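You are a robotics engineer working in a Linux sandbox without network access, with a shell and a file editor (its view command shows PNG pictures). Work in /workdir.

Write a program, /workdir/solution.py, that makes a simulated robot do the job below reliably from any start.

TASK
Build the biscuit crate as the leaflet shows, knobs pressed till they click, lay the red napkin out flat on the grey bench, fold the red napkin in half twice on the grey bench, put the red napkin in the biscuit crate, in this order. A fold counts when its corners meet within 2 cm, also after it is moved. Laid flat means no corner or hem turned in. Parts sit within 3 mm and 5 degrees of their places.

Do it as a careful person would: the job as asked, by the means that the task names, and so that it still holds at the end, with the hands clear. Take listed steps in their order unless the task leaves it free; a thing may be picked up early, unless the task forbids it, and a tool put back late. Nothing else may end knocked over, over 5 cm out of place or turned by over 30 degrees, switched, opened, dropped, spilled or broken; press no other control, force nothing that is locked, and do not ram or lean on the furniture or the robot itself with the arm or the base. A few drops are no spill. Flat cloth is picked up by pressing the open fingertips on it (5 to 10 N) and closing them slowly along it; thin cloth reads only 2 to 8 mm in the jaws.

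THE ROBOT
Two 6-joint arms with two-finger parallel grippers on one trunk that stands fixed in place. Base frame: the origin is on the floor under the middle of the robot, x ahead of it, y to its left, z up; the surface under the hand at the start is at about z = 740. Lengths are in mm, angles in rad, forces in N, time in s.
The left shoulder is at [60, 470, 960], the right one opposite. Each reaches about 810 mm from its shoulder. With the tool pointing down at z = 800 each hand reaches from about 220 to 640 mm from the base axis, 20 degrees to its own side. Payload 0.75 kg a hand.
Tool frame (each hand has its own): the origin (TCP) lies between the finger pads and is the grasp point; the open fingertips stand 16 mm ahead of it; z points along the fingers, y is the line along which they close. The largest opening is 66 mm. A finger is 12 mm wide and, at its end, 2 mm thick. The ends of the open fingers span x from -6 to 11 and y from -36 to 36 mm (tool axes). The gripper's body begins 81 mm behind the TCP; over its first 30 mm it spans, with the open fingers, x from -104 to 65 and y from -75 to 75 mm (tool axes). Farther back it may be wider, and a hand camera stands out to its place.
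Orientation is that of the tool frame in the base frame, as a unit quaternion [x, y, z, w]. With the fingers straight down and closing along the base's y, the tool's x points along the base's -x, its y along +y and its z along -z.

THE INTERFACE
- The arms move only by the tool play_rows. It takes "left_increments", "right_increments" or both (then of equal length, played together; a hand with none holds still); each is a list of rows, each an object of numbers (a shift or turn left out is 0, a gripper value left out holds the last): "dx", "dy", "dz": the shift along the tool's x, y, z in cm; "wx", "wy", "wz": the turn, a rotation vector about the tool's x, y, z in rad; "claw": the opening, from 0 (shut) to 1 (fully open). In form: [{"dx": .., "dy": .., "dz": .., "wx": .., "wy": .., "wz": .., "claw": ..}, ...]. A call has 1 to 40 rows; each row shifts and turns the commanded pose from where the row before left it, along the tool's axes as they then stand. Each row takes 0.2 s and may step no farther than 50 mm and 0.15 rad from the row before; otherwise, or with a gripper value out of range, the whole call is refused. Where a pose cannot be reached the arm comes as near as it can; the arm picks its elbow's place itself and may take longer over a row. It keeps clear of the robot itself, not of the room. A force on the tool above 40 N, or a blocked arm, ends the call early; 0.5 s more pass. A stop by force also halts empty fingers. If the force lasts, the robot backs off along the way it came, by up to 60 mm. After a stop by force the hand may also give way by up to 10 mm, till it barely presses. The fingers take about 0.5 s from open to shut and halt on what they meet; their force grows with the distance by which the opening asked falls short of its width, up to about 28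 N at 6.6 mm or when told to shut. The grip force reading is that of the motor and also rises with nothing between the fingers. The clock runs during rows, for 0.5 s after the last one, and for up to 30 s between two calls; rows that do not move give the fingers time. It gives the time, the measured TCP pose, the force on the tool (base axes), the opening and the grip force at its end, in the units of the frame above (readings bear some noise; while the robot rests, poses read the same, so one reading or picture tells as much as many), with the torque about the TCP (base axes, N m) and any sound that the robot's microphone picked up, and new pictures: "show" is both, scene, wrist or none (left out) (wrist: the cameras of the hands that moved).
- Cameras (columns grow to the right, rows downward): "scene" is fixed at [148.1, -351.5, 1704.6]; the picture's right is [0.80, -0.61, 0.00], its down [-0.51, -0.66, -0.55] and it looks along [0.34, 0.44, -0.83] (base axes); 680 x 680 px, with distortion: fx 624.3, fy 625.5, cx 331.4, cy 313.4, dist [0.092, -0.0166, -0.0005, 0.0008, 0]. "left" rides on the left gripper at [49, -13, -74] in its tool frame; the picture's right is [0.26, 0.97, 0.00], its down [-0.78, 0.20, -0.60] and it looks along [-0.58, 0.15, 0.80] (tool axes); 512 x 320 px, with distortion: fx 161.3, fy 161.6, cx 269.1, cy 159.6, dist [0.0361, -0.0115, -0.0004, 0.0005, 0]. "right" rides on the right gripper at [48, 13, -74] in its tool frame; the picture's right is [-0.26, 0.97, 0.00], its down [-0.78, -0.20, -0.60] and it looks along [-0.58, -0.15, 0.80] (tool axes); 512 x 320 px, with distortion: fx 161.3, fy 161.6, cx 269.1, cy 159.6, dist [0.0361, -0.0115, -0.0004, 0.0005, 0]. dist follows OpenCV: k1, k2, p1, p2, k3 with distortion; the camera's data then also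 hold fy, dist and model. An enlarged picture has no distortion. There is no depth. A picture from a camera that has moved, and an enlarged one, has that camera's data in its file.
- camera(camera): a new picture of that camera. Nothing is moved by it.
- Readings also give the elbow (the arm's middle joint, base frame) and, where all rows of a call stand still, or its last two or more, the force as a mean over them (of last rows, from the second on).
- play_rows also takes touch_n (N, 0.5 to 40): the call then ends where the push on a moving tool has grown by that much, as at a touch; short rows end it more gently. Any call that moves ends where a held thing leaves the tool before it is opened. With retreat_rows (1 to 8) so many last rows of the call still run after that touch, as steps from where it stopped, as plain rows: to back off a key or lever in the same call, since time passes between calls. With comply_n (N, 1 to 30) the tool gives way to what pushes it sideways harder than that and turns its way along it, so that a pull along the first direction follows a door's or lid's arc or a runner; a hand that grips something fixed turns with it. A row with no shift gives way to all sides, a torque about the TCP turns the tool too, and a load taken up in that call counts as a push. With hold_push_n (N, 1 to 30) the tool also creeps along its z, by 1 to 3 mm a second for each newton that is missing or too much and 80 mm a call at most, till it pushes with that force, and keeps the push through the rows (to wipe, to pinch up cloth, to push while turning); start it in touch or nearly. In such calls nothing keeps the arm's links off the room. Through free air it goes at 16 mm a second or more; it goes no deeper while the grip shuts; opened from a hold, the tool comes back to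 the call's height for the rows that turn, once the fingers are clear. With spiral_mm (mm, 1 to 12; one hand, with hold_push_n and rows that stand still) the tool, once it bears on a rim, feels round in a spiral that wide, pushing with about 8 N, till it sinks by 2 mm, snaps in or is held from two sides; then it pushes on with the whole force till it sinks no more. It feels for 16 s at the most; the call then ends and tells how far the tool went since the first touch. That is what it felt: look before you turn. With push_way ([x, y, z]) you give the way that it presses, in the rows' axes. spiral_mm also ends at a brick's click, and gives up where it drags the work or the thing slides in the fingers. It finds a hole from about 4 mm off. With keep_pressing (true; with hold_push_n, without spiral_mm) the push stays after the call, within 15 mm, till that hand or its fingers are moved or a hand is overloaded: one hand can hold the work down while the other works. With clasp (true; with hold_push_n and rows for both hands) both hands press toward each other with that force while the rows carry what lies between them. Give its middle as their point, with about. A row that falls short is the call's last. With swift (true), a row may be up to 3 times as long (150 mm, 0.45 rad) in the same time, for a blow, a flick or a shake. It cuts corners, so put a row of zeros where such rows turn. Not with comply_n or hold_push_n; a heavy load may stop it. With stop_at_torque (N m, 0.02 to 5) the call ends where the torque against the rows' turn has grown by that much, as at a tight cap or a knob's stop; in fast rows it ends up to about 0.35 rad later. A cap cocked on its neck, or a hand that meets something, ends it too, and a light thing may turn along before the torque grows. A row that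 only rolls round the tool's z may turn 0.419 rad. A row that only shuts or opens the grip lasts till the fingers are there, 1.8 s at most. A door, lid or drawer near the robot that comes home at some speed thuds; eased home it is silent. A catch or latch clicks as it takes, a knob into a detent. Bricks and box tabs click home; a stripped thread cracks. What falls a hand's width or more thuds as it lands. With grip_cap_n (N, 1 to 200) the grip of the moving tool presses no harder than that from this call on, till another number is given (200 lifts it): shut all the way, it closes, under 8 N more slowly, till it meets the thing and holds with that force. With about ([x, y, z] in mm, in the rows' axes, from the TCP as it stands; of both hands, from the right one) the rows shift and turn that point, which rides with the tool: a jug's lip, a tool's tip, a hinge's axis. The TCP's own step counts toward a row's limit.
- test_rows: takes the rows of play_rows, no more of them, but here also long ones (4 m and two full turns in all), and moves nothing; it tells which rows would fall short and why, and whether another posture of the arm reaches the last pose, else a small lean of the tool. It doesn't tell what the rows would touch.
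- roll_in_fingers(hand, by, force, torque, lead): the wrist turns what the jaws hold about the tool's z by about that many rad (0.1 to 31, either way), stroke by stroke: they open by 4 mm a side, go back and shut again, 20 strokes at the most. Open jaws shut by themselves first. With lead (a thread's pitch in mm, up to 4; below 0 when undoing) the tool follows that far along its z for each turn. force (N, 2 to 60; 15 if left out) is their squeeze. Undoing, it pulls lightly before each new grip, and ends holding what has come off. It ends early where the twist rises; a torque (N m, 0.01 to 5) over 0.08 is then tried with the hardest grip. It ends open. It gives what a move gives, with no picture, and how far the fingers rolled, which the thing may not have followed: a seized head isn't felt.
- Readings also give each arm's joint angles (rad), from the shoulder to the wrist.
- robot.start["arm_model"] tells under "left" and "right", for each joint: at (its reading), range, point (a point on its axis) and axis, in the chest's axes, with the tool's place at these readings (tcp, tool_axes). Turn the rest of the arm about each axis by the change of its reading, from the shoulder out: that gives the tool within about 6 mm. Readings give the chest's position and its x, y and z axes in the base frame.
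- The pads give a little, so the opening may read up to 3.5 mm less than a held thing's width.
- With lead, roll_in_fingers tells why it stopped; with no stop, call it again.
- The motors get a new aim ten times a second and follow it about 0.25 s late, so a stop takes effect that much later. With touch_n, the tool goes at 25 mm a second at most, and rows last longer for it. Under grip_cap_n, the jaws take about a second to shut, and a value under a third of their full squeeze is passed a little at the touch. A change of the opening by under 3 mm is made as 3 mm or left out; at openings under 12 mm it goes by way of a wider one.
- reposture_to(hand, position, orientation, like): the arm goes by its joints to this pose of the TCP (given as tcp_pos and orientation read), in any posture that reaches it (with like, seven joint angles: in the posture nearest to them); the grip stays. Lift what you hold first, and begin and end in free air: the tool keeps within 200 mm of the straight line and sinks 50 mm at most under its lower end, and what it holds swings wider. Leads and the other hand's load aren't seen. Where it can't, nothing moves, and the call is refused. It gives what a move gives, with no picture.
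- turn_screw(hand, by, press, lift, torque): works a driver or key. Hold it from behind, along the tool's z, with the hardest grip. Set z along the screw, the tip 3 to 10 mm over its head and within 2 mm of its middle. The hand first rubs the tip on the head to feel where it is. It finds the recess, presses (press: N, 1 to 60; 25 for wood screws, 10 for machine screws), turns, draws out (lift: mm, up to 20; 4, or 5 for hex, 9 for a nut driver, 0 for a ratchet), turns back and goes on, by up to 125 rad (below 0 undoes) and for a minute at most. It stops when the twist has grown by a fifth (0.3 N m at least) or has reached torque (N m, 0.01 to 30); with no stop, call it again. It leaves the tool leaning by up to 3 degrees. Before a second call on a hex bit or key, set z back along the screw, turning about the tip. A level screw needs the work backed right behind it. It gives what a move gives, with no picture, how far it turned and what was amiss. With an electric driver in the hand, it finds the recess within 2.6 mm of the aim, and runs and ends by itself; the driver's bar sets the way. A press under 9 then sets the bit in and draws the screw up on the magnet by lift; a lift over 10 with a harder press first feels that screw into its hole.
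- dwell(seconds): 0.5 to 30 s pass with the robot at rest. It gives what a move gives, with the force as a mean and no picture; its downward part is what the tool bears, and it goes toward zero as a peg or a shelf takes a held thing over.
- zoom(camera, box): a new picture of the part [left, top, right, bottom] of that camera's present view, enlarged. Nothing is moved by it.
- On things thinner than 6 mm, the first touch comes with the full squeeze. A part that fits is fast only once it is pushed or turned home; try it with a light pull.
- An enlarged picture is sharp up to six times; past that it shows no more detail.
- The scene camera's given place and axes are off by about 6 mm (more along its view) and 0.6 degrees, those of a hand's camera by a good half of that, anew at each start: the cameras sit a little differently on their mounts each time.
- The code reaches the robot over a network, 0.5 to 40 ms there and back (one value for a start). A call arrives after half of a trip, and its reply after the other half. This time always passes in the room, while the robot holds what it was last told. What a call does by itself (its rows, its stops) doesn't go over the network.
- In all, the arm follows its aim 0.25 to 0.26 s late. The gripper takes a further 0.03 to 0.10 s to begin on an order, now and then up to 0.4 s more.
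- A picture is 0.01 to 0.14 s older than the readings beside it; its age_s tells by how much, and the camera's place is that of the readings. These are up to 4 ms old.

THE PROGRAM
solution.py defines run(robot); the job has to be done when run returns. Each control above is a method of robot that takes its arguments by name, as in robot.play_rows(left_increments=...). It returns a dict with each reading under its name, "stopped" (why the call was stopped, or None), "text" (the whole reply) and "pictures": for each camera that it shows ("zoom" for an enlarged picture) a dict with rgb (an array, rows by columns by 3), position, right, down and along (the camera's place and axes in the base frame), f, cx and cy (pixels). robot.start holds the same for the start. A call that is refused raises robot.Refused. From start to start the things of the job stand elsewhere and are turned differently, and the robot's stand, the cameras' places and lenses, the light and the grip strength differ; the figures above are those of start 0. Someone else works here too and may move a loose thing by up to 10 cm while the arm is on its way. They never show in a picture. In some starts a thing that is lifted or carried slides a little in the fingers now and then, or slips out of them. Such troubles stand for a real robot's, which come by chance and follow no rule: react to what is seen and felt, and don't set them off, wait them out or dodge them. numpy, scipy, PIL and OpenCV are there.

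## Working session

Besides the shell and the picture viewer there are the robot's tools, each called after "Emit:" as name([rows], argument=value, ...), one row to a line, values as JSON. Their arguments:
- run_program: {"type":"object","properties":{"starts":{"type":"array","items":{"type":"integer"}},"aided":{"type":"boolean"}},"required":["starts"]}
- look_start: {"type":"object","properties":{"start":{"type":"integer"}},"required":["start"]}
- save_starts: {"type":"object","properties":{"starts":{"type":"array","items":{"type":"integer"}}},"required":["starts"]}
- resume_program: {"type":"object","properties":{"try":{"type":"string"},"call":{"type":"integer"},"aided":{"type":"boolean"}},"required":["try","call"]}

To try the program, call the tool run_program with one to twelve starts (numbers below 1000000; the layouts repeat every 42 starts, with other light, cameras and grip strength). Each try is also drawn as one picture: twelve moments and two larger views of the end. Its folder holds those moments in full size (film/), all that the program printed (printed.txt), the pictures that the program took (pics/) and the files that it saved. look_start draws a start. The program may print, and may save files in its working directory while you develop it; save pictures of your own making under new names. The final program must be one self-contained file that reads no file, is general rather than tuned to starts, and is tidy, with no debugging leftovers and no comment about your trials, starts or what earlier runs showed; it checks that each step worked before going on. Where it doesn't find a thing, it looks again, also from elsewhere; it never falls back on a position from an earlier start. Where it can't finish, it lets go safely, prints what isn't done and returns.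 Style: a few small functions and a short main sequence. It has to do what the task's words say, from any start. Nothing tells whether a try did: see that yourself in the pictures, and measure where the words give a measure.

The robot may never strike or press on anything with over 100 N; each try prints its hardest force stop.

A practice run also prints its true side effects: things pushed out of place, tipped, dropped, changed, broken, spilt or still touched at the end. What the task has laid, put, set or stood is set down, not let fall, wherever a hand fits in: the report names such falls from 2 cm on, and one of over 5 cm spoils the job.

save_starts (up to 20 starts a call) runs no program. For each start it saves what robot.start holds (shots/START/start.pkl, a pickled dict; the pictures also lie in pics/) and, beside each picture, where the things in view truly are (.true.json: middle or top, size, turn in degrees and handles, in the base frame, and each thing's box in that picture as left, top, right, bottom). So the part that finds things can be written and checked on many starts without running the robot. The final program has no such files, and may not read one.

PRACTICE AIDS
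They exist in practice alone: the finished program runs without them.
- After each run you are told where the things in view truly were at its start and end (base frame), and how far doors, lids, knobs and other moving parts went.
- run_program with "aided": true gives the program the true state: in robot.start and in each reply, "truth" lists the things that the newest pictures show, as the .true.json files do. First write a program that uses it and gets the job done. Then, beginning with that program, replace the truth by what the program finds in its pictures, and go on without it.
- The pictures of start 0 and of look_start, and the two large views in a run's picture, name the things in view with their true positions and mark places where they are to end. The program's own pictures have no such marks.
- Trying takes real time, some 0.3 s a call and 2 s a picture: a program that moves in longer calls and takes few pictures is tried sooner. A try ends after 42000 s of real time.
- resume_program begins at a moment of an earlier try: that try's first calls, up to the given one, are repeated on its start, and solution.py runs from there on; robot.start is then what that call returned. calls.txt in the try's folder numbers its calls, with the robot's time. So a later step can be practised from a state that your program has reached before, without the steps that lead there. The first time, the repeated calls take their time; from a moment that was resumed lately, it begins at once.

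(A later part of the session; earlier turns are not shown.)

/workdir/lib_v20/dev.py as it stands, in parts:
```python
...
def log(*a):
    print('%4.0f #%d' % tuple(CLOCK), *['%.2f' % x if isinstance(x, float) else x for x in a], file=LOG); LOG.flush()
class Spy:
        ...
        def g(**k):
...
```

Emit:
run_program(starts=[45,50,53,64,46,48,52,57,60,66,72,79], aided=true)

```text
start 45: the program ran to its end; ended at 2552 s after 1506 calls; force stops 1, the hardest at 49 N; side effects: none; picture: runs/165_start45/film.png
truly, at the start (base frame, mm): crate base middle [493.0, 64.0, 779.0], turned -78.0 degrees; green fir side middle [475.0, 405.0, 773.0], turned 0.0 degrees; red star side middle [475.0, 370.0, 773.0], turned 0.0 degrees; cream arched side middle [475.0, 335.0, 784.0], turned 0.0 degrees; green fir side middle [475.0, 300.0, 773.0], turned 0.0 degrees; handle rail middle [475.0, 486.0, 781.0], turned 0.0 degrees; handle rail middle [475.0, 443.0, 781.0], turned 0.0 degrees; red corner knob middle [302.0, 489.0, 759.0], turned -78.0 degrees; red corner knob middle [277.0, 421.0, 752.0], turned 149.0 degrees; red corner knob middle [320.0, 347.0, 759.0], turned -102.0 degrees; red corner knob middle [268.0, 248.0, 750.0], turned -119.0 degrees; red napkin middle [428.0, -245.0, 756.0], its own corners [[388.0, -284.0, 741.0], [329.0, -238.0, 754.0], [415.0, -145.0, 741.0], [532.0, -329.0, 741.0]], 35% lying open; grey bench top [645.0, 30.0, 740.0], turned 90.0 degrees; biscuit crate top [493.0, 64.0, 749.0], turned -78.0 degrees; crate parts board middle [450.0, 390.0, 750.0], turned -90.0 degrees
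truly, at the end (base frame, mm): crate base middle [374.0, -388.0, 779.0], turned -88.0 degrees; green fir side middle [400.0, -526.0, 751.0], turned 173.0 degrees; red star side middle [259.0, -393.0, 775.0], turned -88.0 degrees; cream arched side middle [489.0, -384.0, 786.0], turned -88.0 degrees; green fir side middle [370.0, -273.0, 775.0], turned 2.0 degrees; handle rail middle [474.0, 486.0, 781.0], turned 0.0 degrees; handle rail middle [474.0, 443.0, 781.0], turned 0.0 degrees; red corner knob middle [302.0, 489.0, 759.0], turned -78.0 degrees; red corner knob middle [277.0, 420.0, 751.0], turned 157.0 degrees; red corner knob middle [319.0, 347.0, 759.0], turned -102.0 degrees; red corner knob middle [268.0, 248.0, 750.0], turned -119.0 degrees; red napkin middle [387.0, 138.0, 745.0], its own corners [[608.0, 140.0, 765.0], [308.0, 105.0, 741.0], [194.0, 120.0, 686.0], [321.0, 134.0, 741.0]], 33% lying open; grey bench top [645.0, 30.0, 740.0], turned 90.0 degrees; biscuit crate top [374.0, -388.0, 749.0], turned -88.0 degrees; crate parts board middle [449.0, 390.0, 750.0], turned -90.0 degrees
BUILD FAILED a side or a rail has fallen over
Not done: the napkin is not laid flat.

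start 50: the program ran to its end; ended at 1893 s after 1284 calls; force stops 0; side effects: none; picture: runs/165_start50/film.png
truly, at the start (base frame, mm): crate base middle [453.0, 37.0, 779.0], turned -94.0 degrees; green fir side middle [475.0, 405.0, 773.0], turned 0.0 degrees; red star side middle [475.0, 370.0, 773.0], turned 0.0 degrees; cream arched side middle [475.0, 335.0, 784.0], turned 0.0 degrees; green fir side middle [475.0, 300.0, 773.0], turned 0.0 degrees; handle rail middle [475.0, 486.0, 781.0], turned 0.0 degrees; handle rail middle [475.0, 443.0, 781.0], turned 0.0 degrees; red corner knob middle [321.0, 252.0, 751.0], turned -108.0 degrees; red corner knob middle [309.0, 559.0, 751.0], turned -146.0 degrees; red corner knob middle [310.0, 363.0, 762.0], turned -90.0 degrees; red corner knob middle [310.0, 310.0, 762.0], turned -90.0 degrees; red napkin middle [412.0, -228.0, 756.0], its own corners [[368.0, -260.0, 741.0], [331.0, -180.0, 741.0], [420.0, -91.0, 741.0], [509.0, -326.0, 741.0]], 34% lying open; grey bench top [645.0, 30.0, 740.0], turned 90.0 degrees; biscuit crate top [453.0, 37.0, 749.0], turned -94.0 degrees; crate parts board middle [450.0, 390.0, 750.0], turned -90.0 degrees
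truly, at the end (base frame, mm): crate base middle [640.0, -366.0, 779.0], turned -91.0 degrees; green fir side middle [638.0, -481.0, 775.0], turned 179.0 degrees; red star side middle [525.0, -365.0, 775.0], turned -91.0 degrees; cream arched side middle [755.0, -368.0, 786.0], turned 89.0 degrees; green fir side middle [642.0, -251.0, 775.0], turned -1.0 degrees; handle rail middle [638.0, -482.0, 822.0], turned 179.0 degrees; handle rail middle [641.0, -251.0, 821.0], turned -1.0 degrees; red corner knob middle [753.0, -483.0, 823.0], turned 60.0 degrees; red corner knob middle [756.0, -253.0, 823.0], turned -105.0 degrees; red corner knob middle [523.0, -480.0, 823.0], turned -61.0 degrees; red corner knob middle [526.0, -250.0, 823.0], turned -100.0 degrees; red napkin middle [646.0, -372.0, 760.0], its own corners [[723.0, -432.0, 752.0], [718.0, -444.0, 753.0], [716.0, -448.0, 760.0], [720.0, -440.0, 753.0]], 21% lying open; biscuit crate top [640.0, -366.0, 749.0], turned -91.0 degrees; crate parts board middle [448.0, 390.0, 750.0], turned -90.0 degrees
stowed [1887.2, 1279]

start 53: the program ran to its end; ended at 2345 s after 1486 calls; force stops 1, the hardest at 47 N; side effects: none; picture: runs/165_start53/film.png
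truly, at the start (base frame, mm): crate base middle [474.0, 113.0, 779.0], turned -98.0 degrees; green fir side middle [488.0, 453.0, 773.0], turned 4.0 degrees; red star side middle [490.0, 418.0, 773.0], turned 4.0 degrees; cream arched side middle [493.0, 383.0, 784.0], turned 4.0 degrees; green fir side middle [495.0, 348.0, 773.0], turned 4.0 degrees; handle rail middle [483.0, 534.0, 781.0], turned 4.0 degrees; handle rail middle [485.0, 491.0, 781.0], turned 4.0 degrees; red corner knob middle [316.0, 535.0, 758.0], turned 38.0 degrees; red corner knob middle [283.0, 463.0, 751.0], turned 68.0 degrees; red corner knob middle [277.0, 412.0, 751.0], turned 69.0 degrees; red corner knob middle [319.0, 326.0, 759.0], turned -81.0 degrees; red napkin middle [439.0, -151.0, 758.0], its own corners [[398.0, -193.0, 741.0], [344.0, -123.0, 755.0], [399.0, -32.0, 741.0], [522.0, -210.0, 742.0]], 30% lying open; biscuit crate top [474.0, 113.0, 749.0], turned -98.0 degrees; crate parts board middle [464.0, 436.0, 750.0], turned -86.0 degrees
truly, at the end (base frame, mm): crate base middle [380.0, -402.0, 779.0], turned -93.0 degrees; green fir side middle [375.0, -517.0, 775.0], turned 177.0 degrees; red star side middle [265.0, -396.0, 775.0], turned -93.0 degrees; cream arched side middle [495.0, -408.0, 786.0], turned 87.0 degrees; green fir side middle [386.0, -287.0, 775.0], turned -3.0 degrees; handle rail middle [375.0, -517.0, 822.0], turned 177.0 degrees; handle rail middle [386.0, -287.0, 822.0], turned -3.0 degrees; red corner knob middle [259.0, -511.0, 823.0], turned 65.0 degrees; red corner knob middle [489.0, -522.0, 823.0], turned 86.0 degrees; red corner knob middle [501.0, -293.0, 823.0], turned 96.0 degrees; red corner knob middle [271.0, -281.0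, 823.0], turned -105.0 degrees; red napkin middle [487.0, 24.0, 742.0], its own corners [[584.0, -151.0, 750.0], [586.0, 153.0, 760.0], [361.0, 214.0, 745.0], [306.0, -112.0, 749.0]], 86% lying open; grey bench top [645.0, 80.0, 740.0], turned 90.0 degrees; biscuit crate top [380.0, -402.0, 749.0], turned -93.0 degrees; crate parts board middle [464.0, 436.0, 750.0], turned -86.0 degrees
Not done: the napkin is not laid flat.

start 64: the program ran to its end; ended at 2445 s after 1571 calls; force stops 4, the hardest at 58 N; side effects: none; picture: runs/165_start64/film.png
truly, at the start (base frame, mm): crate base middle [481.0, 47.0, 779.0], turned -86.0 degrees; green fir side middle [477.0, 427.0, 773.0], turned -2.0 degrees; red star side middle [476.0, 392.0, 773.0], turned -2.0 degrees; cream arched side middle [475.0, 357.0, 784.0], turned -2.0 degrees; green fir side middle [474.0, 322.0, 773.0], turned -2.0 degrees; handle rail middle [480.0, 508.0, 781.0], turned -2.0 degrees; handle rail middle [479.0, 465.0, 781.0], turned -2.0 degrees; red corner knob middle [341.0, 517.0, 759.0], turned 17.0 degrees; red corner knob middle [282.0, 369.0, 753.0], turned 142.0 degrees; red corner knob middle [333.0, 344.0, 759.0], turned 16.0 degrees; red corner knob middle [309.0, 257.0, 751.0], turned -137.0 degrees; red napkin middle [483.0, -229.0, 757.0], its own corners [[441.0, -255.0, 740.0], [388.0, -229.0, 757.0], [434.0, -199.0, 771.0], [572.0, -304.0, 741.0]], 25% lying open; grey bench top [645.0, 30.0, 740.0], turned 90.0 degrees; crate parts board middle [452.0, 413.0, 750.0], turned -92.0 degrees
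truly, at the end (base frame, mm): crate base middle [379.0, -401.0, 779.0], turned -93.0 degrees; green fir side middle [375.0, -516.0, 775.0], turned 177.0 degrees; red star side middle [264.0, -397.0, 775.0], turned -93.0 degrees; cream arched side middle [494.0, -406.0, 786.0], turned 88.0 degrees; green fir side middle [385.0, -286.0, 775.0], turned -3.0 degrees; handle rail middle [375.0, -516.0, 822.0], turned 177.0 degrees; handle rail middle [384.0, -287.0, 822.0], turned -3.0 degrees; red corner knob middle [499.0, -291.0, 823.0], turned 10.0 degrees; red corner knob middle [489.0, -521.0, 823.0], turned 128.0 degrees; red corner knob middle [270.0, -281.0, 823.0], turned 31.0 degrees; red corner knob middle [259.0, -511.0, 823.0], turned 153.0 degrees; red napkin middle [541.0, -7.0, 744.0], its own corners [[607.0, -96.0, 741.0], [604.0, -85.0, 750.0], [626.0, -77.0, 745.0], [600.0, -93.0, 752.0]], 26% lying open; grey bench top [645.0, 30.0, 740.0], turned 90.0 degrees; biscuit crate top [379.0, -401.0, 749.0], turned -93.0 degrees; crate parts board middle [452.0, 413.0, 750.0], turned -92.0 degrees
stowed [1766.7, 1197]
Not done: the napkin is not neatly folded.

start 46: the program ran to its end; ended at 2340 s after 1465 calls; force stops 3, the hardest at 47 N; side effects: none; picture: runs/165_start46/film.png
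truly, at the start (base frame, mm): crate base middle [402.0, 104.0, 779.0], turned -93.0 degrees; green fir side middle [475.0, 405.0, 773.0], turned 0.0 degrees; red star side middle [475.0, 370.0, 773.0], turned 0.0 degrees; cream arched side middle [475.0, 335.0, 784.0], turned 0.0 degrees; green fir side middle [475.0, 300.0, 773.0], turned 0.0 degrees; handle rail middle [475.0, 486.0, 781.0], turned 0.0 degrees; handle rail middle [475.0, 443.0, 781.0], turned 0.0 degrees; red corner knob middle [310.0, 470.0, 762.0], turned -90.0 degrees; red corner knob middle [364.0, 251.0, 751.0], turned -106.0 degrees; red corner knob middle [300.0, 333.0, 759.0], turned -122.0 degrees; red corner knob middle [302.0, 524.0, 751.0], turned 61.0 degrees; red napkin middle [483.0, -229.0, 757.0], its own corners [[441.0, -255.0, 740.0], [388.0, -229.0, 757.0], [434.0, -199.0, 771.0], [572.0, -304.0, 741.0]], 25% lying open; grey bench top [645.0, 30.0, 740.0], turned 90.0 degrees; biscuit crate top [402.0, 104.0, 749.0], turned -93.0 degrees; crate parts board middle [450.0, 390.0, 750.0], turned -90.0 degrees
truly, at the end (base frame, mm): crate base middle [381.0, -401.0, 779.0], turned -92.0 degrees; green fir side middle [375.0, -516.0, 775.0], turned 178.0 degrees; red star side middle [266.0, -396.0, 775.0], turned -92.0 degrees; cream arched side middle [495.0, -405.0, 786.0], turned 88.0 degrees; green fir side middle [386.0, -286.0, 775.0], turned -2.0 degrees; handle rail middle [376.0, -516.0, 822.0], turned 178.0 degrees; handle rail middle [386.0, -286.0, 822.0], turned -2.0 degrees; red corner knob middle [271.0, -281.0, 823.0], turned -133.0 degrees; red corner knob middle [500.0, -291.0, 823.0], turned -11.0 degrees; red corner knob middle [491.0, -521.0,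 823.0], turned 105.0 degrees; red corner knob middle [261.0, -511.0, 823.0], turned -151.0 degrees; red napkin middle [493.0, 11.0, 743.0], its own corners [[310.0, -129.0, 741.0], [593.0, -160.0, 760.0], [586.0, 154.0, 759.0], [370.0, 187.0, 741.0]], 83% lying open; grey bench top [645.0, 30.0, 740.0], turned 90.0 degrees; crate parts board middle [449.0, 390.0, 750.0], turned -90.0 degrees
Not done: the napkin is not laid flat.

start 48: the program ran to its end; ended at 2703 s after 1688 calls; force stops 1, the hardest at 44 N; side effects: none; picture: runs/165_start48/film.png
truly, at the start (base frame, mm): crate base middle [427.0, 42.0, 779.0], turned -91.0 degrees; green fir side middle [475.0, 405.0, 773.0], turned 0.0 degrees; red star side middle [475.0, 370.0, 773.0], turned 0.0 degrees; cream arched side middle [475.0, 335.0, 784.0], turned 0.0 degrees; green fir side middle [475.0, 300.0, 773.0], turned 0.0 degrees; handle rail middle [475.0, 486.0, 781.0], turned 0.0 degrees; handle rail middle [475.0, 443.0, 781.0], turned 0.0 degrees; red corner knob middle [310.0, 470.0, 762.0], turned -90.0 degrees; red corner knob middle [280.0, 520.0, 751.0], turned 84.0 degrees; red corner knob middle [337.0, 377.0, 759.0], turned -105.0 degrees; red corner knob middle [275.0, 308.0, 751.0], turned -123.0 degrees; red napkin middle [483.0, -229.0, 757.0], its own corners [[441.0, -255.0, 740.0], [388.0, -229.0, 757.0], [434.0, -199.0, 771.0], [572.0, -304.0, 741.0]], 25% lying open; grey bench top [645.0, 30.0, 740.0], turned 90.0 degrees; biscuit crate top [427.0, 42.0, 749.0], turned -91.0 degrees; crate parts board middle [450.0, 390.0, 750.0], turned -90.0 degrees
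truly, at the end (base frame, mm): crate base middle [638.0, -369.0, 779.0], turned -90.0 degrees; green fir side middle [637.0, -484.0, 775.0], turned 180.0 degrees; red star side middle [523.0, -369.0, 775.0], turned -90.0 degrees; cream arched side middle [753.0, -370.0, 786.0], turned 90.0 degrees; green fir side middle [638.0, -254.0, 775.0], turned 0.0 degrees; handle rail middle [637.0, -485.0, 822.0], turned 180.0 degrees; handle rail middle [638.0, -254.0, 822.0], turned 0.0 degrees; red corner knob middle [523.0, -254.0, 823.0], turned -140.0 degrees; red corner knob middle [752.0, -485.0, 823.0], turned 100.0 degrees; red corner knob middle [522.0, -484.0, 823.0], turned 29.0 degrees; red corner knob middle [753.0, -255.0, 823.0], turned 124.0 degrees; red napkin middle [632.0, -373.0, 754.0], its own corners [[704.0, -450.0, 751.0], [698.0, -452.0, 751.0], [713.0, -452.0, 751.0], [700.0, -456.0, 764.0]], 26% lying open; grey bench top [645.0, 30.0, 740.0], turned 90.0 degrees; biscuit crate top [638.0, -369.0, 749.0], turned -90.0 degrees; crate parts board middle [448.0, 390.0, 750.0], turned -90.0 degrees
stowed [2697.4, 1683]

start 52: the program ran to its end; ended at 2622 s after 1550 calls; force stops 2, the hardest at 52 N; side effects: none; picture: runs/165_start52/film.png
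truly, at the start (base frame, mm): crate base middle [442.0, 86.0, 779.0], turned -74.0 degrees; green fir side middle [481.0, 397.0, 773.0], turned -1.0 degrees; red star side middle [480.0, 362.0, 773.0], turned -1.0 degrees; cream arched side middle [480.0, 327.0, 784.0], turned -1.0 degrees; green fir side middle [479.0, 292.0, 773.0], turned -1.0 degrees; handle rail middle [483.0, 478.0, 781.0], turned -1.0 degrees; handle rail middle [482.0, 435.0, 781.0], turned -1.0 degrees; red corner knob middle [318.0, 466.0, 762.0], turned -91.0 degrees; red corner knob middle [311.0, 435.0, 759.0], turned 64.0 degrees; red corner knob middle [334.0, 359.0, 759.0], turned -72.0 degrees; red corner knob middle [289.0, 520.0, 751.0], turned 74.0 degrees; red napkin middle [438.0, -242.0, 757.0], its own corners [[389.0, -267.0, 741.0], [367.0, -227.0, 793.0], [409.0, -139.0, 741.0], [535.0, -332.0, 741.0]], 29% lying open; grey bench top [645.0, 30.0, 740.0], turned 90.0 degrees; biscuit crate top [442.0, 86.0, 749.0], turned -74.0 degrees; crate parts board middle [456.0, 383.0, 750.0], turned -91.0 degrees
truly, at the end (base frame, mm): crate base middle [373.0, -405.0, 779.0], turned -94.0 degrees; green fir side middle [365.0, -519.0, 775.0], turned 176.0 degrees; red star side middle [258.0, -397.0, 775.0], turned -94.0 degrees; cream arched side middle [487.0, -412.0, 786.0], turned 86.0 degrees; green fir side middle [381.0, -290.0, 775.0], turned -4.0 degrees; handle rail middle [366.0, -520.0, 821.0], turned 176.0 degrees; handle rail middle [381.0, -290.0, 821.0], turned -4.0 degrees; red corner knob middle [495.0, -297.0, 823.0], turned -166.0 degrees; red corner knob middle [480.0, -527.0, 823.0], turned -165.0 degrees; red corner knob middle [265.0, -283.0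, 823.0], turned -110.0 degrees; red corner knob middle [251.0, -512.0, 823.0], turned 62.0 degrees; red napkin middle [449.0, 5.0, 743.0], its own corners [[583.0, -168.0, 752.0], [585.0, 139.0, 742.0], [316.0, 191.0, 743.0], [287.0, -140.0, 741.0]], 82% lying open; biscuit crate top [373.0, -405.0, 749.0], turned -94.0 degrees; crate parts board middle [454.0, 383.0, 750.0], turned -91.0 degrees
Not done: the napkin is not laid flat.

start 57: the program ran to its end; ended at 2129 s after 1474 calls; force stops 3, the hardest at 52 N; side effects: none; picture: runs/165_start57/film.png
truly, at the start (base frame, mm): crate base middle [454.0, 101.0, 779.0], turned -78.0 degrees; green fir side middle [491.0, 404.0, 773.0], turned 1.0 degrees; red star side middle [492.0, 369.0, 773.0], turned 1.0 degrees; cream arched side middle [492.0, 334.0, 784.0], turned 1.0 degrees; green fir side middle [492.0, 299.0, 773.0], turned 1.0 degrees; handle rail middle [490.0, 485.0, 781.0], turned 1.0 degrees; handle rail middle [491.0, 442.0, 781.0], turned 1.0 degrees; red corner knob middle [291.0, 499.0, 751.0], turned -162.0 degrees; red corner knob middle [326.0, 414.0, 762.0], turned -89.0 degrees; red corner knob middle [327.0, 360.0, 762.0], turned -89.0 degrees; red corner knob middle [342.0, 291.0, 759.0], turned 4.0 degrees; red napkin middle [439.0, -211.0, 755.0], its own corners [[395.0, -247.0, 741.0], [337.0, -183.0, 744.0], [445.0, -80.0, 741.0], [540.0, -299.0, 741.0]], 36% lying open; grey bench top [645.0, 30.0, 740.0], turned 90.0 degrees; biscuit crate top [454.0, 101.0, 749.0], turned -78.0 degrees; crate parts board middle [466.0, 388.0, 750.0], turned -89.0 degrees
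truly, at the end (base frame, mm): crate base middle [630.0, -377.0, 779.0], turned -92.0 degrees; green fir side middle [626.0, -492.0, 775.0], turned 178.0 degrees; red star side middle [515.0, -373.0, 775.0], turned -92.0 degrees; cream arched side middle [745.0, -381.0, 786.0], turned 88.0 degrees; green fir side middle [634.0, -262.0, 775.0], turned -2.0 degrees; handle rail middle [626.0, -492.0, 822.0], turned 178.0 degrees; handle rail middle [633.0, -263.0, 822.0], turned -2.0 degrees; red corner knob middle [748.0, -266.0, 823.0], turned 39.0 degrees; red corner knob middle [518.0, -259.0, 823.0], turned -129.0 degrees; red corner knob middle [511.0, -488.0, 823.0], turned 146.0 degrees; red corner knob middle [741.0, -496.0, 823.0], turned 81.0 degrees; red napkin middle [632.0, -381.0, 752.0], its own corners [[700.0, -459.0, 754.0], [712.0, -455.0, 756.0], [706.0, -459.0, 753.0], [708.0, -464.0, 753.0]], 26% lying open; grey bench top [645.0, 30.0, 740.0], turned 90.0 degrees; biscuit crate top [630.0, -377.0, 749.0], turned -92.0 degrees; crate parts board middle [464.0, 389.0, 750.0], turned -89.0 degrees
stowed [1488.2, 1087]
stowed [2123.4, 1469]

start 60: the program ran to its end; ended at 2475 s after 1552 calls; force stops 2, the hardest at 51 N; side effects: none; picture: runs/165_start60/film.png
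truly, at the start (base frame, mm): crate base middle [475.0, 59.0, 779.0], turned -89.0 degrees; green fir side middle [482.0, 411.0, 773.0], turned 6.0 degrees; red star side middle [486.0, 376.0, 773.0], turned 6.0 degrees; cream arched side middle [490.0, 341.0, 784.0], turned 6.0 degrees; green fir side middle [493.0, 306.0, 773.0], turned 6.0 degrees; handle rail middle [474.0, 491.0, 781.0], turned 6.0 degrees; handle rail middle [478.0, 449.0, 781.0], turned 6.0 degrees; red corner knob middle [297.0, 482.0, 759.0], turned -33.0 degrees; red corner knob middle [267.0, 439.0, 751.0], turned -53.0 degrees; red corner knob middle [308.0, 364.0, 759.0], turned 156.0 degrees; red corner knob middle [284.0, 276.0, 751.0], turned 171.0 degrees; red napkin middle [444.0, -237.0, 755.0], its own corners [[398.0, -278.0, 741.0], [349.0, -212.0, 741.0], [450.0, -148.0, 741.0], [531.0, -289.0, 741.0]], 32% lying open; grey bench top [645.0, 30.0, 740.0], turned 90.0 degrees; biscuit crate top [475.0, 59.0, 749.0], turned -89.0 degrees; crate parts board middle [459.0, 393.0, 750.0], turned -84.0 degrees
truly, at the end (base frame, mm): crate base middle [383.0, -400.0, 779.0], turned -92.0 degrees; green fir side middle [378.0, -515.0, 775.0], turned 178.0 degrees; red star side middle [268.0, -397.0, 775.0], turned -92.0 degrees; cream arched side middle [498.0, -403.0, 786.0], turned 88.0 degrees; green fir side middle [387.0, -285.0, 775.0], turned -2.0 degrees; handle rail middle [378.0, -515.0, 822.0], turned 178.0 degrees; handle rail middle [387.0, -285.0, 822.0], turned -2.0 degrees; red corner knob middle [264.0, -511.0, 823.0], turned 49.0 degrees; red corner knob middle [502.0, -289.0, 823.0], turned -62.0 degrees; red corner knob middle [494.0, -519.0, 823.0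], turned 81.0 degrees; red corner knob middle [272.0, -281.0, 823.0], turned 118.0 degrees; red napkin middle [460.0, 17.0, 741.0], its own corners [[302.0, 187.0, 752.0], [635.0, 167.0, 741.0], [618.0, -155.0, 747.0], [286.0, -138.0, 746.0]], 100% lying open; grey bench top [645.0, 30.0, 740.0], turned 90.0 degrees; biscuit crate top [383.0, -400.0, 749.0], turned -92.0 degrees; crate parts board middle [459.0, 393.0, 750.0], turned -84.0 degrees
stowed [1485.0, 1032]
Not done: the napkin is not laid flat.

start 66: the program ran to its end; ended at 2514 s after 1589 calls; force stops 4, the hardest at 50 N; side effects: none; picture: runs/165_start66/film.png
truly, at the start (base frame, mm): crate base middle [417.0, 35.0, 779.0], turned -92.0 degrees; green fir side middle [465.0, 423.0, 773.0], turned 6.0 degrees; red star side middle [469.0, 388.0, 773.0], turned 6.0 degrees; cream arched side middle [472.0, 353.0, 784.0], turned 6.0 degrees; green fir side middle [476.0, 318.0, 773.0], turned 6.0 degrees; handle rail middle [458.0, 503.0, 781.0], turned 6.0 degrees; handle rail middle [462.0, 461.0, 781.0], turned 6.0 degrees; red corner knob middle [295.0, 471.0, 762.0], turned -84.0 degrees; red corner knob middle [292.0, 245.0, 750.0], turned -91.0 degrees; red corner knob middle [293.0, 433.0, 759.0], turned 163.0 degrees; red corner knob middle [311.0, 312.0, 762.0], turned -84.0 degrees; red napkin middle [420.0, -233.0, 757.0], its own corners [[384.0, -259.0, 741.0], [335.0, -205.0, 750.0], [413.0, -91.0, 741.0], [501.0, -326.0, 742.0]], 32% lying open; grey bench top [645.0, 30.0, 740.0], turned 90.0 degrees; biscuit crate top [417.0, 35.0, 749.0], turned -92.0 degrees; crate parts board middle [442.0, 405.0, 750.0], turned -84.0 degrees
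truly, at the end (base frame, mm): crate base middle [376.0, -401.0, 779.0], turned -93.0 degrees; green fir side middle [371.0, -516.0, 775.0], turned 177.0 degrees; red star side middle [261.0, -397.0, 775.0], turned -93.0 degrees; cream arched side middle [491.0, -407.0, 786.0], turned 87.0 degrees; green fir side middle [381.0, -286.0, 775.0], turned -3.0 degrees; handle rail middle [371.0, -516.0, 822.0], turned 177.0 degrees; handle rail middle [381.0, -287.0, 822.0], turned -3.0 degrees; red corner knob middle [255.0, -511.0, 823.0], turned 110.0 degrees; red corner knob middle [496.0, -291.0, 823.0], turned -130.0 degrees; red corner knob middle [485.0, -521.0, 823.0], turned 105.0 degrees; red corner knob middle [266.0, -281.0, 823.0], turned -114.0 degrees; red napkin middle [498.0, -2.0, 742.0], its own corners [[559.0, -148.0, 744.0], [366.0, -182.0, 741.0], [326.0, 147.0, 741.0], [620.0, 162.0, 745.0]], 83% lying open; grey bench top [645.0, 30.0, 740.0], turned 90.0 degrees; biscuit crate top [376.0, -401.0, 749.0], turned -93.0 degrees; crate parts board middle [440.0, 406.0, 750.0], turned -85.0 degrees
stowed [1437.1, 1039]
Not done: the napkin is not laid flat.

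start 72: the program ran to its end; ended at 2424 s after 1583 calls; force stops 1, the hardest at 45 N; side effects: none; picture: runs/165_start72/film.png
truly, at the start (base frame, mm): crate base middle [470.0, 69.0, 779.0], turned -78.0 degrees; green fir side middle [486.0, 399.0, 773.0], turned -5.0 degrees; red star side middle [483.0, 364.0, 773.0], turned -5.0 degrees; cream arched side middle [480.0, 329.0, 784.0], turned -5.0 degrees; green fir side middle [477.0, 295.0, 773.0], turned -5.0 degrees; handle rail middle [492.0, 480.0, 781.0], turned -5.0 degrees; handle rail middle [489.0, 437.0, 781.0], turned -5.0 degrees; red corner knob middle [307.0, 478.0, 759.0], turned -160.0 degrees; red corner knob middle [290.0, 445.0, 751.0], turned 158.0 degrees; red corner knob middle [318.0, 370.0, 762.0], turned -95.0 degrees; red corner knob middle [303.0, 270.0, 754.0], turned -100.0 degrees; red napkin middle [437.0, -222.0, 755.0], its own corners [[396.0, -261.0, 741.0], [343.0, -197.0, 741.0], [468.0, -113.0, 742.0], [535.0, -305.0, 741.0]], 36% lying open; grey bench top [645.0, 30.0, 740.0], turned 90.0 degrees; biscuit crate top [470.0, 69.0, 749.0], turned -78.0 degrees; crate parts board middle [459.0, 386.0, 750.0], turned -95.0 degrees
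truly, at the end (base frame, mm): crate base middle [632.0, -370.0, 779.0], turned -91.0 degrees; green fir side middle [631.0, -486.0, 775.0], turned 179.0 degrees; red star side middle [518.0, -369.0, 775.0], turned -91.0 degrees; cream arched side middle [747.0, -373.0, 786.0], turned 89.0 degrees; green fir side middle [634.0, -256.0, 775.0], turned -1.0 degrees; handle rail middle [631.0, -486.0, 822.0], turned 179.0 degrees; handle rail middle [634.0, -256.0, 822.0], turned -1.0 degrees; red corner knob middle [746.0, -487.0, 823.0], turned 115.0 degrees; red corner knob middle [749.0, -257.0, 823.0], turned -27.0 degrees; red corner knob middle [516.0, -484.0, 823.0], turned 151.0 degrees; red corner knob middle [519.0, -254.0, 823.0], turned -78.0 degrees; red napkin middle [651.0, -391.0, 755.0], its own corners [[721.0, -457.0, 754.0], [708.0, -451.0, 753.0], [708.0, -461.0, 776.0], [720.0, -464.0, 754.0]], 25% lying open; grey bench top [645.0, 30.0, 740.0], turned 90.0 degrees; biscuit crate top [632.0, -370.0, 749.0], turned -91.0 degrees; crate parts board middle [459.0, 387.0, 750.0], turned -95.0 degrees
stowed [1625.1, 1126]
stowed [2418.7, 1578]

start 79: the program ran to its end; ended at 2316 s after 1537 calls; force stops 0; side effects: none; picture: runs/165_start79/film.png
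truly, at the start (base frame, mm): crate base middle [442.0, 73.0, 779.0], turned -83.0 degrees; green fir side middle [475.0, 405.0, 773.0], turned 0.0 degrees; red star side middle [475.0, 370.0, 773.0], turned 0.0 degrees; cream arched side middle [475.0, 335.0, 784.0], turned 0.0 degrees; green fir side middle [475.0, 300.0, 773.0], turned 0.0 degrees; handle rail middle [475.0, 486.0, 781.0], turned 0.0 degrees; handle rail middle [475.0, 443.0, 781.0], turned 0.0 degrees; red corner knob middle [321.0, 556.0, 750.0], turned 177.0 degrees; red corner knob middle [276.0, 496.0, 754.0], turned 172.0 degrees; red corner knob middle [292.0, 259.0, 751.0], turned -169.0 degrees; red corner knob middle [344.0, 355.0, 759.0], turned -13.0 degrees; red napkin middle [483.0, -229.0, 757.0], its own corners [[441.0, -255.0, 740.0], [388.0, -229.0, 757.0], [434.0, -199.0, 771.0], [572.0, -304.0, 741.0]], 25% lying open; grey bench top [645.0, 30.0, 740.0], turned 90.0 degrees; biscuit crate top [442.0, 73.0, 749.0], turned -83.0 degrees; crate parts board middle [450.0, 390.0, 750.0], turned -90.0 degrees
truly, at the end (base frame, mm): crate base middle [378.0, -399.0, 779.0], turned -92.0 degrees; green fir side middle [374.0, -515.0, 775.0], turned 178.0 degrees; red star side middle [263.0, -394.0, 775.0], turned -92.0 degrees; cream arched side middle [493.0, -405.0, 786.0], turned 88.0 degrees; green fir side middle [382.0, -285.0, 775.0], turned -2.0 degrees; handle rail middle [373.0, -515.0, 822.0], turned 178.0 degrees; handle rail middle [383.0, -284.0, 822.0], turned -2.0 degrees; red corner knob middle [488.0, -519.0, 823.0], turned -120.0 degrees; red corner knob middle [497.0, -289.0, 823.0], turned 113.0 degrees; red corner knob middle [258.0, -510.0, 823.0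], turned 144.0 degrees; red corner knob middle [268.0, -280.0, 823.0], turned -91.0 degrees; red napkin middle [453.0, 21.0, 741.0], its own corners [[306.0, 202.0, 743.0], [277.0, -129.0, 741.0], [605.0, -159.0, 741.0], [608.0, 149.0, 754.0]], 97% lying open; grey bench top [645.0, 30.0, 740.0], turned 90.0 degrees; biscuit crate top [378.0, -399.0, 749.0], turned -92.0 degrees; crate parts board middle [450.0, 389.0, 750.0], turned -90.0 degrees
Not done: the napkin is not laid flat.
```

```bash
cd /workdir; cat > tmp/ov.py <<'E'
import sys,glob,re
for d in sorted(glob.glob('runs/%s_*'%sys.argv[1])):
    out=[]; last=None
    for l in open(d+'/log.txt'):
        m=re.match(r'\s*(\d+) #(\d+)\s+(.*)',l)
        if not m: continue
        t,c,s=m.groups()
        if s.startswith('CHECKPOINT') and s.split()[1] in('room','flat'): out.append('\n  %s#%s %s'%(t,c,s.split()[1]))
        elif s.startswith('gaps'):
            tag=s.split()[1]; g=sorted(eval(s[s.index('['):]))
            if tag in('laid2','laid4','patted','in','stroked') and tag!=last: out.append('%s=%d'%(tag,g[1] if tag=='laid2' else g[-1]))
            last=tag
        elif re.match('RETRY|FAILED|BUILD|STOWED',s): out.append('[%s %s]'%(t,s.replace('RETRY stow_napkin','R').replace('the napkin','')))
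    print(d,' '.join(out))
E
python3 tmp/ov.py 165
```

```text
runs/165_start45 [282 RETRY <lambda> the left arm cannot reach [399. -42. 889.]] [302 RETRY <lambda> a side or a rail has fallen over] [320 RETRY <lambda> a side or a rail has fallen over] [338 RETRY <lambda> a side or a rail has fallen over] [338 BUILD FAILED a side or a rail has fallen over] 
  376#360 room [2542 R  is not laid flat] [2542 FAILED  is not laid flat]
runs/165_start46 
  715#629 room [1091 R the right arm cannot reach [284. -10. 753.]] [2331 R  is not laid flat] [2331 FAILED  is not laid flat]
runs/165_start48 
  715#622 room 
  1584#1045 flat 
  1718#1123 flat laid2=10 laid4=37 [1851 R  is not neatly folded] 
  2329#1447 flat laid2=7 laid4=24 patted=19 laid4=19 in=20 patted=19 stroked=19 [2697 STOWED]
runs/165_start50 
  681#604 room 
  1462#999 flat laid2=13 laid4=13 patted=14 laid4=14 in=23 patted=19 stroked=19 [1887 STOWED]
runs/165_start52 
  690#596 room [2612 R  is not laid flat] [2612 FAILED  is not laid flat]
runs/165_start53 
  647#586 room 
  1348#940 flat laid2=11 laid4=35 [1476 R  is not neatly folded] 
  1875#1238 flat laid2=11 laid4=28 [2016 R  is not neatly folded] [2336 R  is not laid flat] [2336 FAILED  is not laid flat]
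runs/165_start57 
  751#645 room 
  1048#804 flat 
  1167#877 flat laid2=11 laid4=18 patted=16 laid4=16 in=17 patted=16 stroked=16 [1488 STOWED] [1488 R once more] 
  1767#1242 flat laid2=4 laid4=18 patted=6 laid4=6 in=16 patted=13 stroked=13 [2123 STOWED]
runs/165_start60 
  676#588 room 
  1101#792 flat laid2=6 laid4=22 patted=24 laid4=24 in=23 patted=22 stroked=22 [1485 STOWED] [1485 R once more] 
  2118#1356 flat laid2=15 laid4=40 [2274 R  is not neatly folded] [2466 R  is not laid flat] [2466 FAILED  is not laid flat]
runs/165_start64 
  710#607 room 
  1410#973 flat laid2=23 laid4=19 patted=17 laid4=17 in=28 patted=22 stroked=22 [1767 STOWED] [1767 R once more] [1774 R the right arm cannot reach [ 615. -334.  768.]] 
  2298#1477 flat laid2=16 laid4=31 [2442 R  is not neatly folded] [2442 FAILED  is not neatly folded]
runs/165_start66 
  715#628 room 
  1050#796 flat laid2=3 laid4=15 patted=15 laid4=15 in=10 patted=12 stroked=12 [1437 STOWED] [1437 R once more] 
  2076#1355 flat laid2=18 laid4=64 [2217 R  is not neatly folded] [2505 R  is not laid flat] [2505 FAILED  is not laid flat]
runs/165_start72 
  721#624 room 
  1265#901 flat laid2=9 laid4=19 patted=16 laid4=16 in=28 patted=20 stroked=20 [1625 STOWED] [1625 R once more] 
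  2069#1358 flat laid2=19 laid4=24 patted=21 laid4=21 in=36 patted=26 stroked=26 [2419 STOWED]
runs/165_start79 
  1002#828 room 
  1349#1005 flat laid2=7 laid4=157 [1504 R  is not neatly folded] 
  1868#1295 flat laid2=22 laid4=42 [2024 R  is not neatly folded] [2307 R  is not laid flat] [2307 FAILED  is not laid flat]
```

```bash
cd /workdir; for d in runs/165_*; do echo $d $(ls -lt --time-style=+%H:%M $d | awk 'NR>1{print $6}' | sed -n '1p;$p' | tr '\n' ' ') $(ls -l --time-style=+%H:%M $d/room*.pkl $d/log.txt $d/film.png| awk '{print $6}' | tr '\n' ' '); done; nproc; uptime
```

```text
runs/165_start45 16:00 00:00 00:00 15:59 14:34
runs/165_start46 15:50 00:00 00:00 15:49 14:40
runs/165_start48 16:04 00:00 00:00 16:03 14:42
runs/165_start50 15:33 00:00 00:00 15:32 14:40
runs/165_start52 15:57 00:00 00:00 15:56 14:41
runs/165_start53 15:55 00:00 00:00 15:54 14:40
runs/165_start57 15:37 00:00 00:00 15:36 14:42
runs/165_start60 16:00 00:00 00:00 15:59 14:41
runs/165_start64 15:52 00:00 00:00 15:51 14:41
runs/165_start66 15:56 00:00 00:00 15:55 14:41
runs/165_start72 15:52 00:00 00:00 15:51 14:41
runs/165_start79 15:44 00:00 00:00 15:43 14:48
2
 19:53:18 up  9:44,  0 users,  load average: 0.00, 0.00, 0.00
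```

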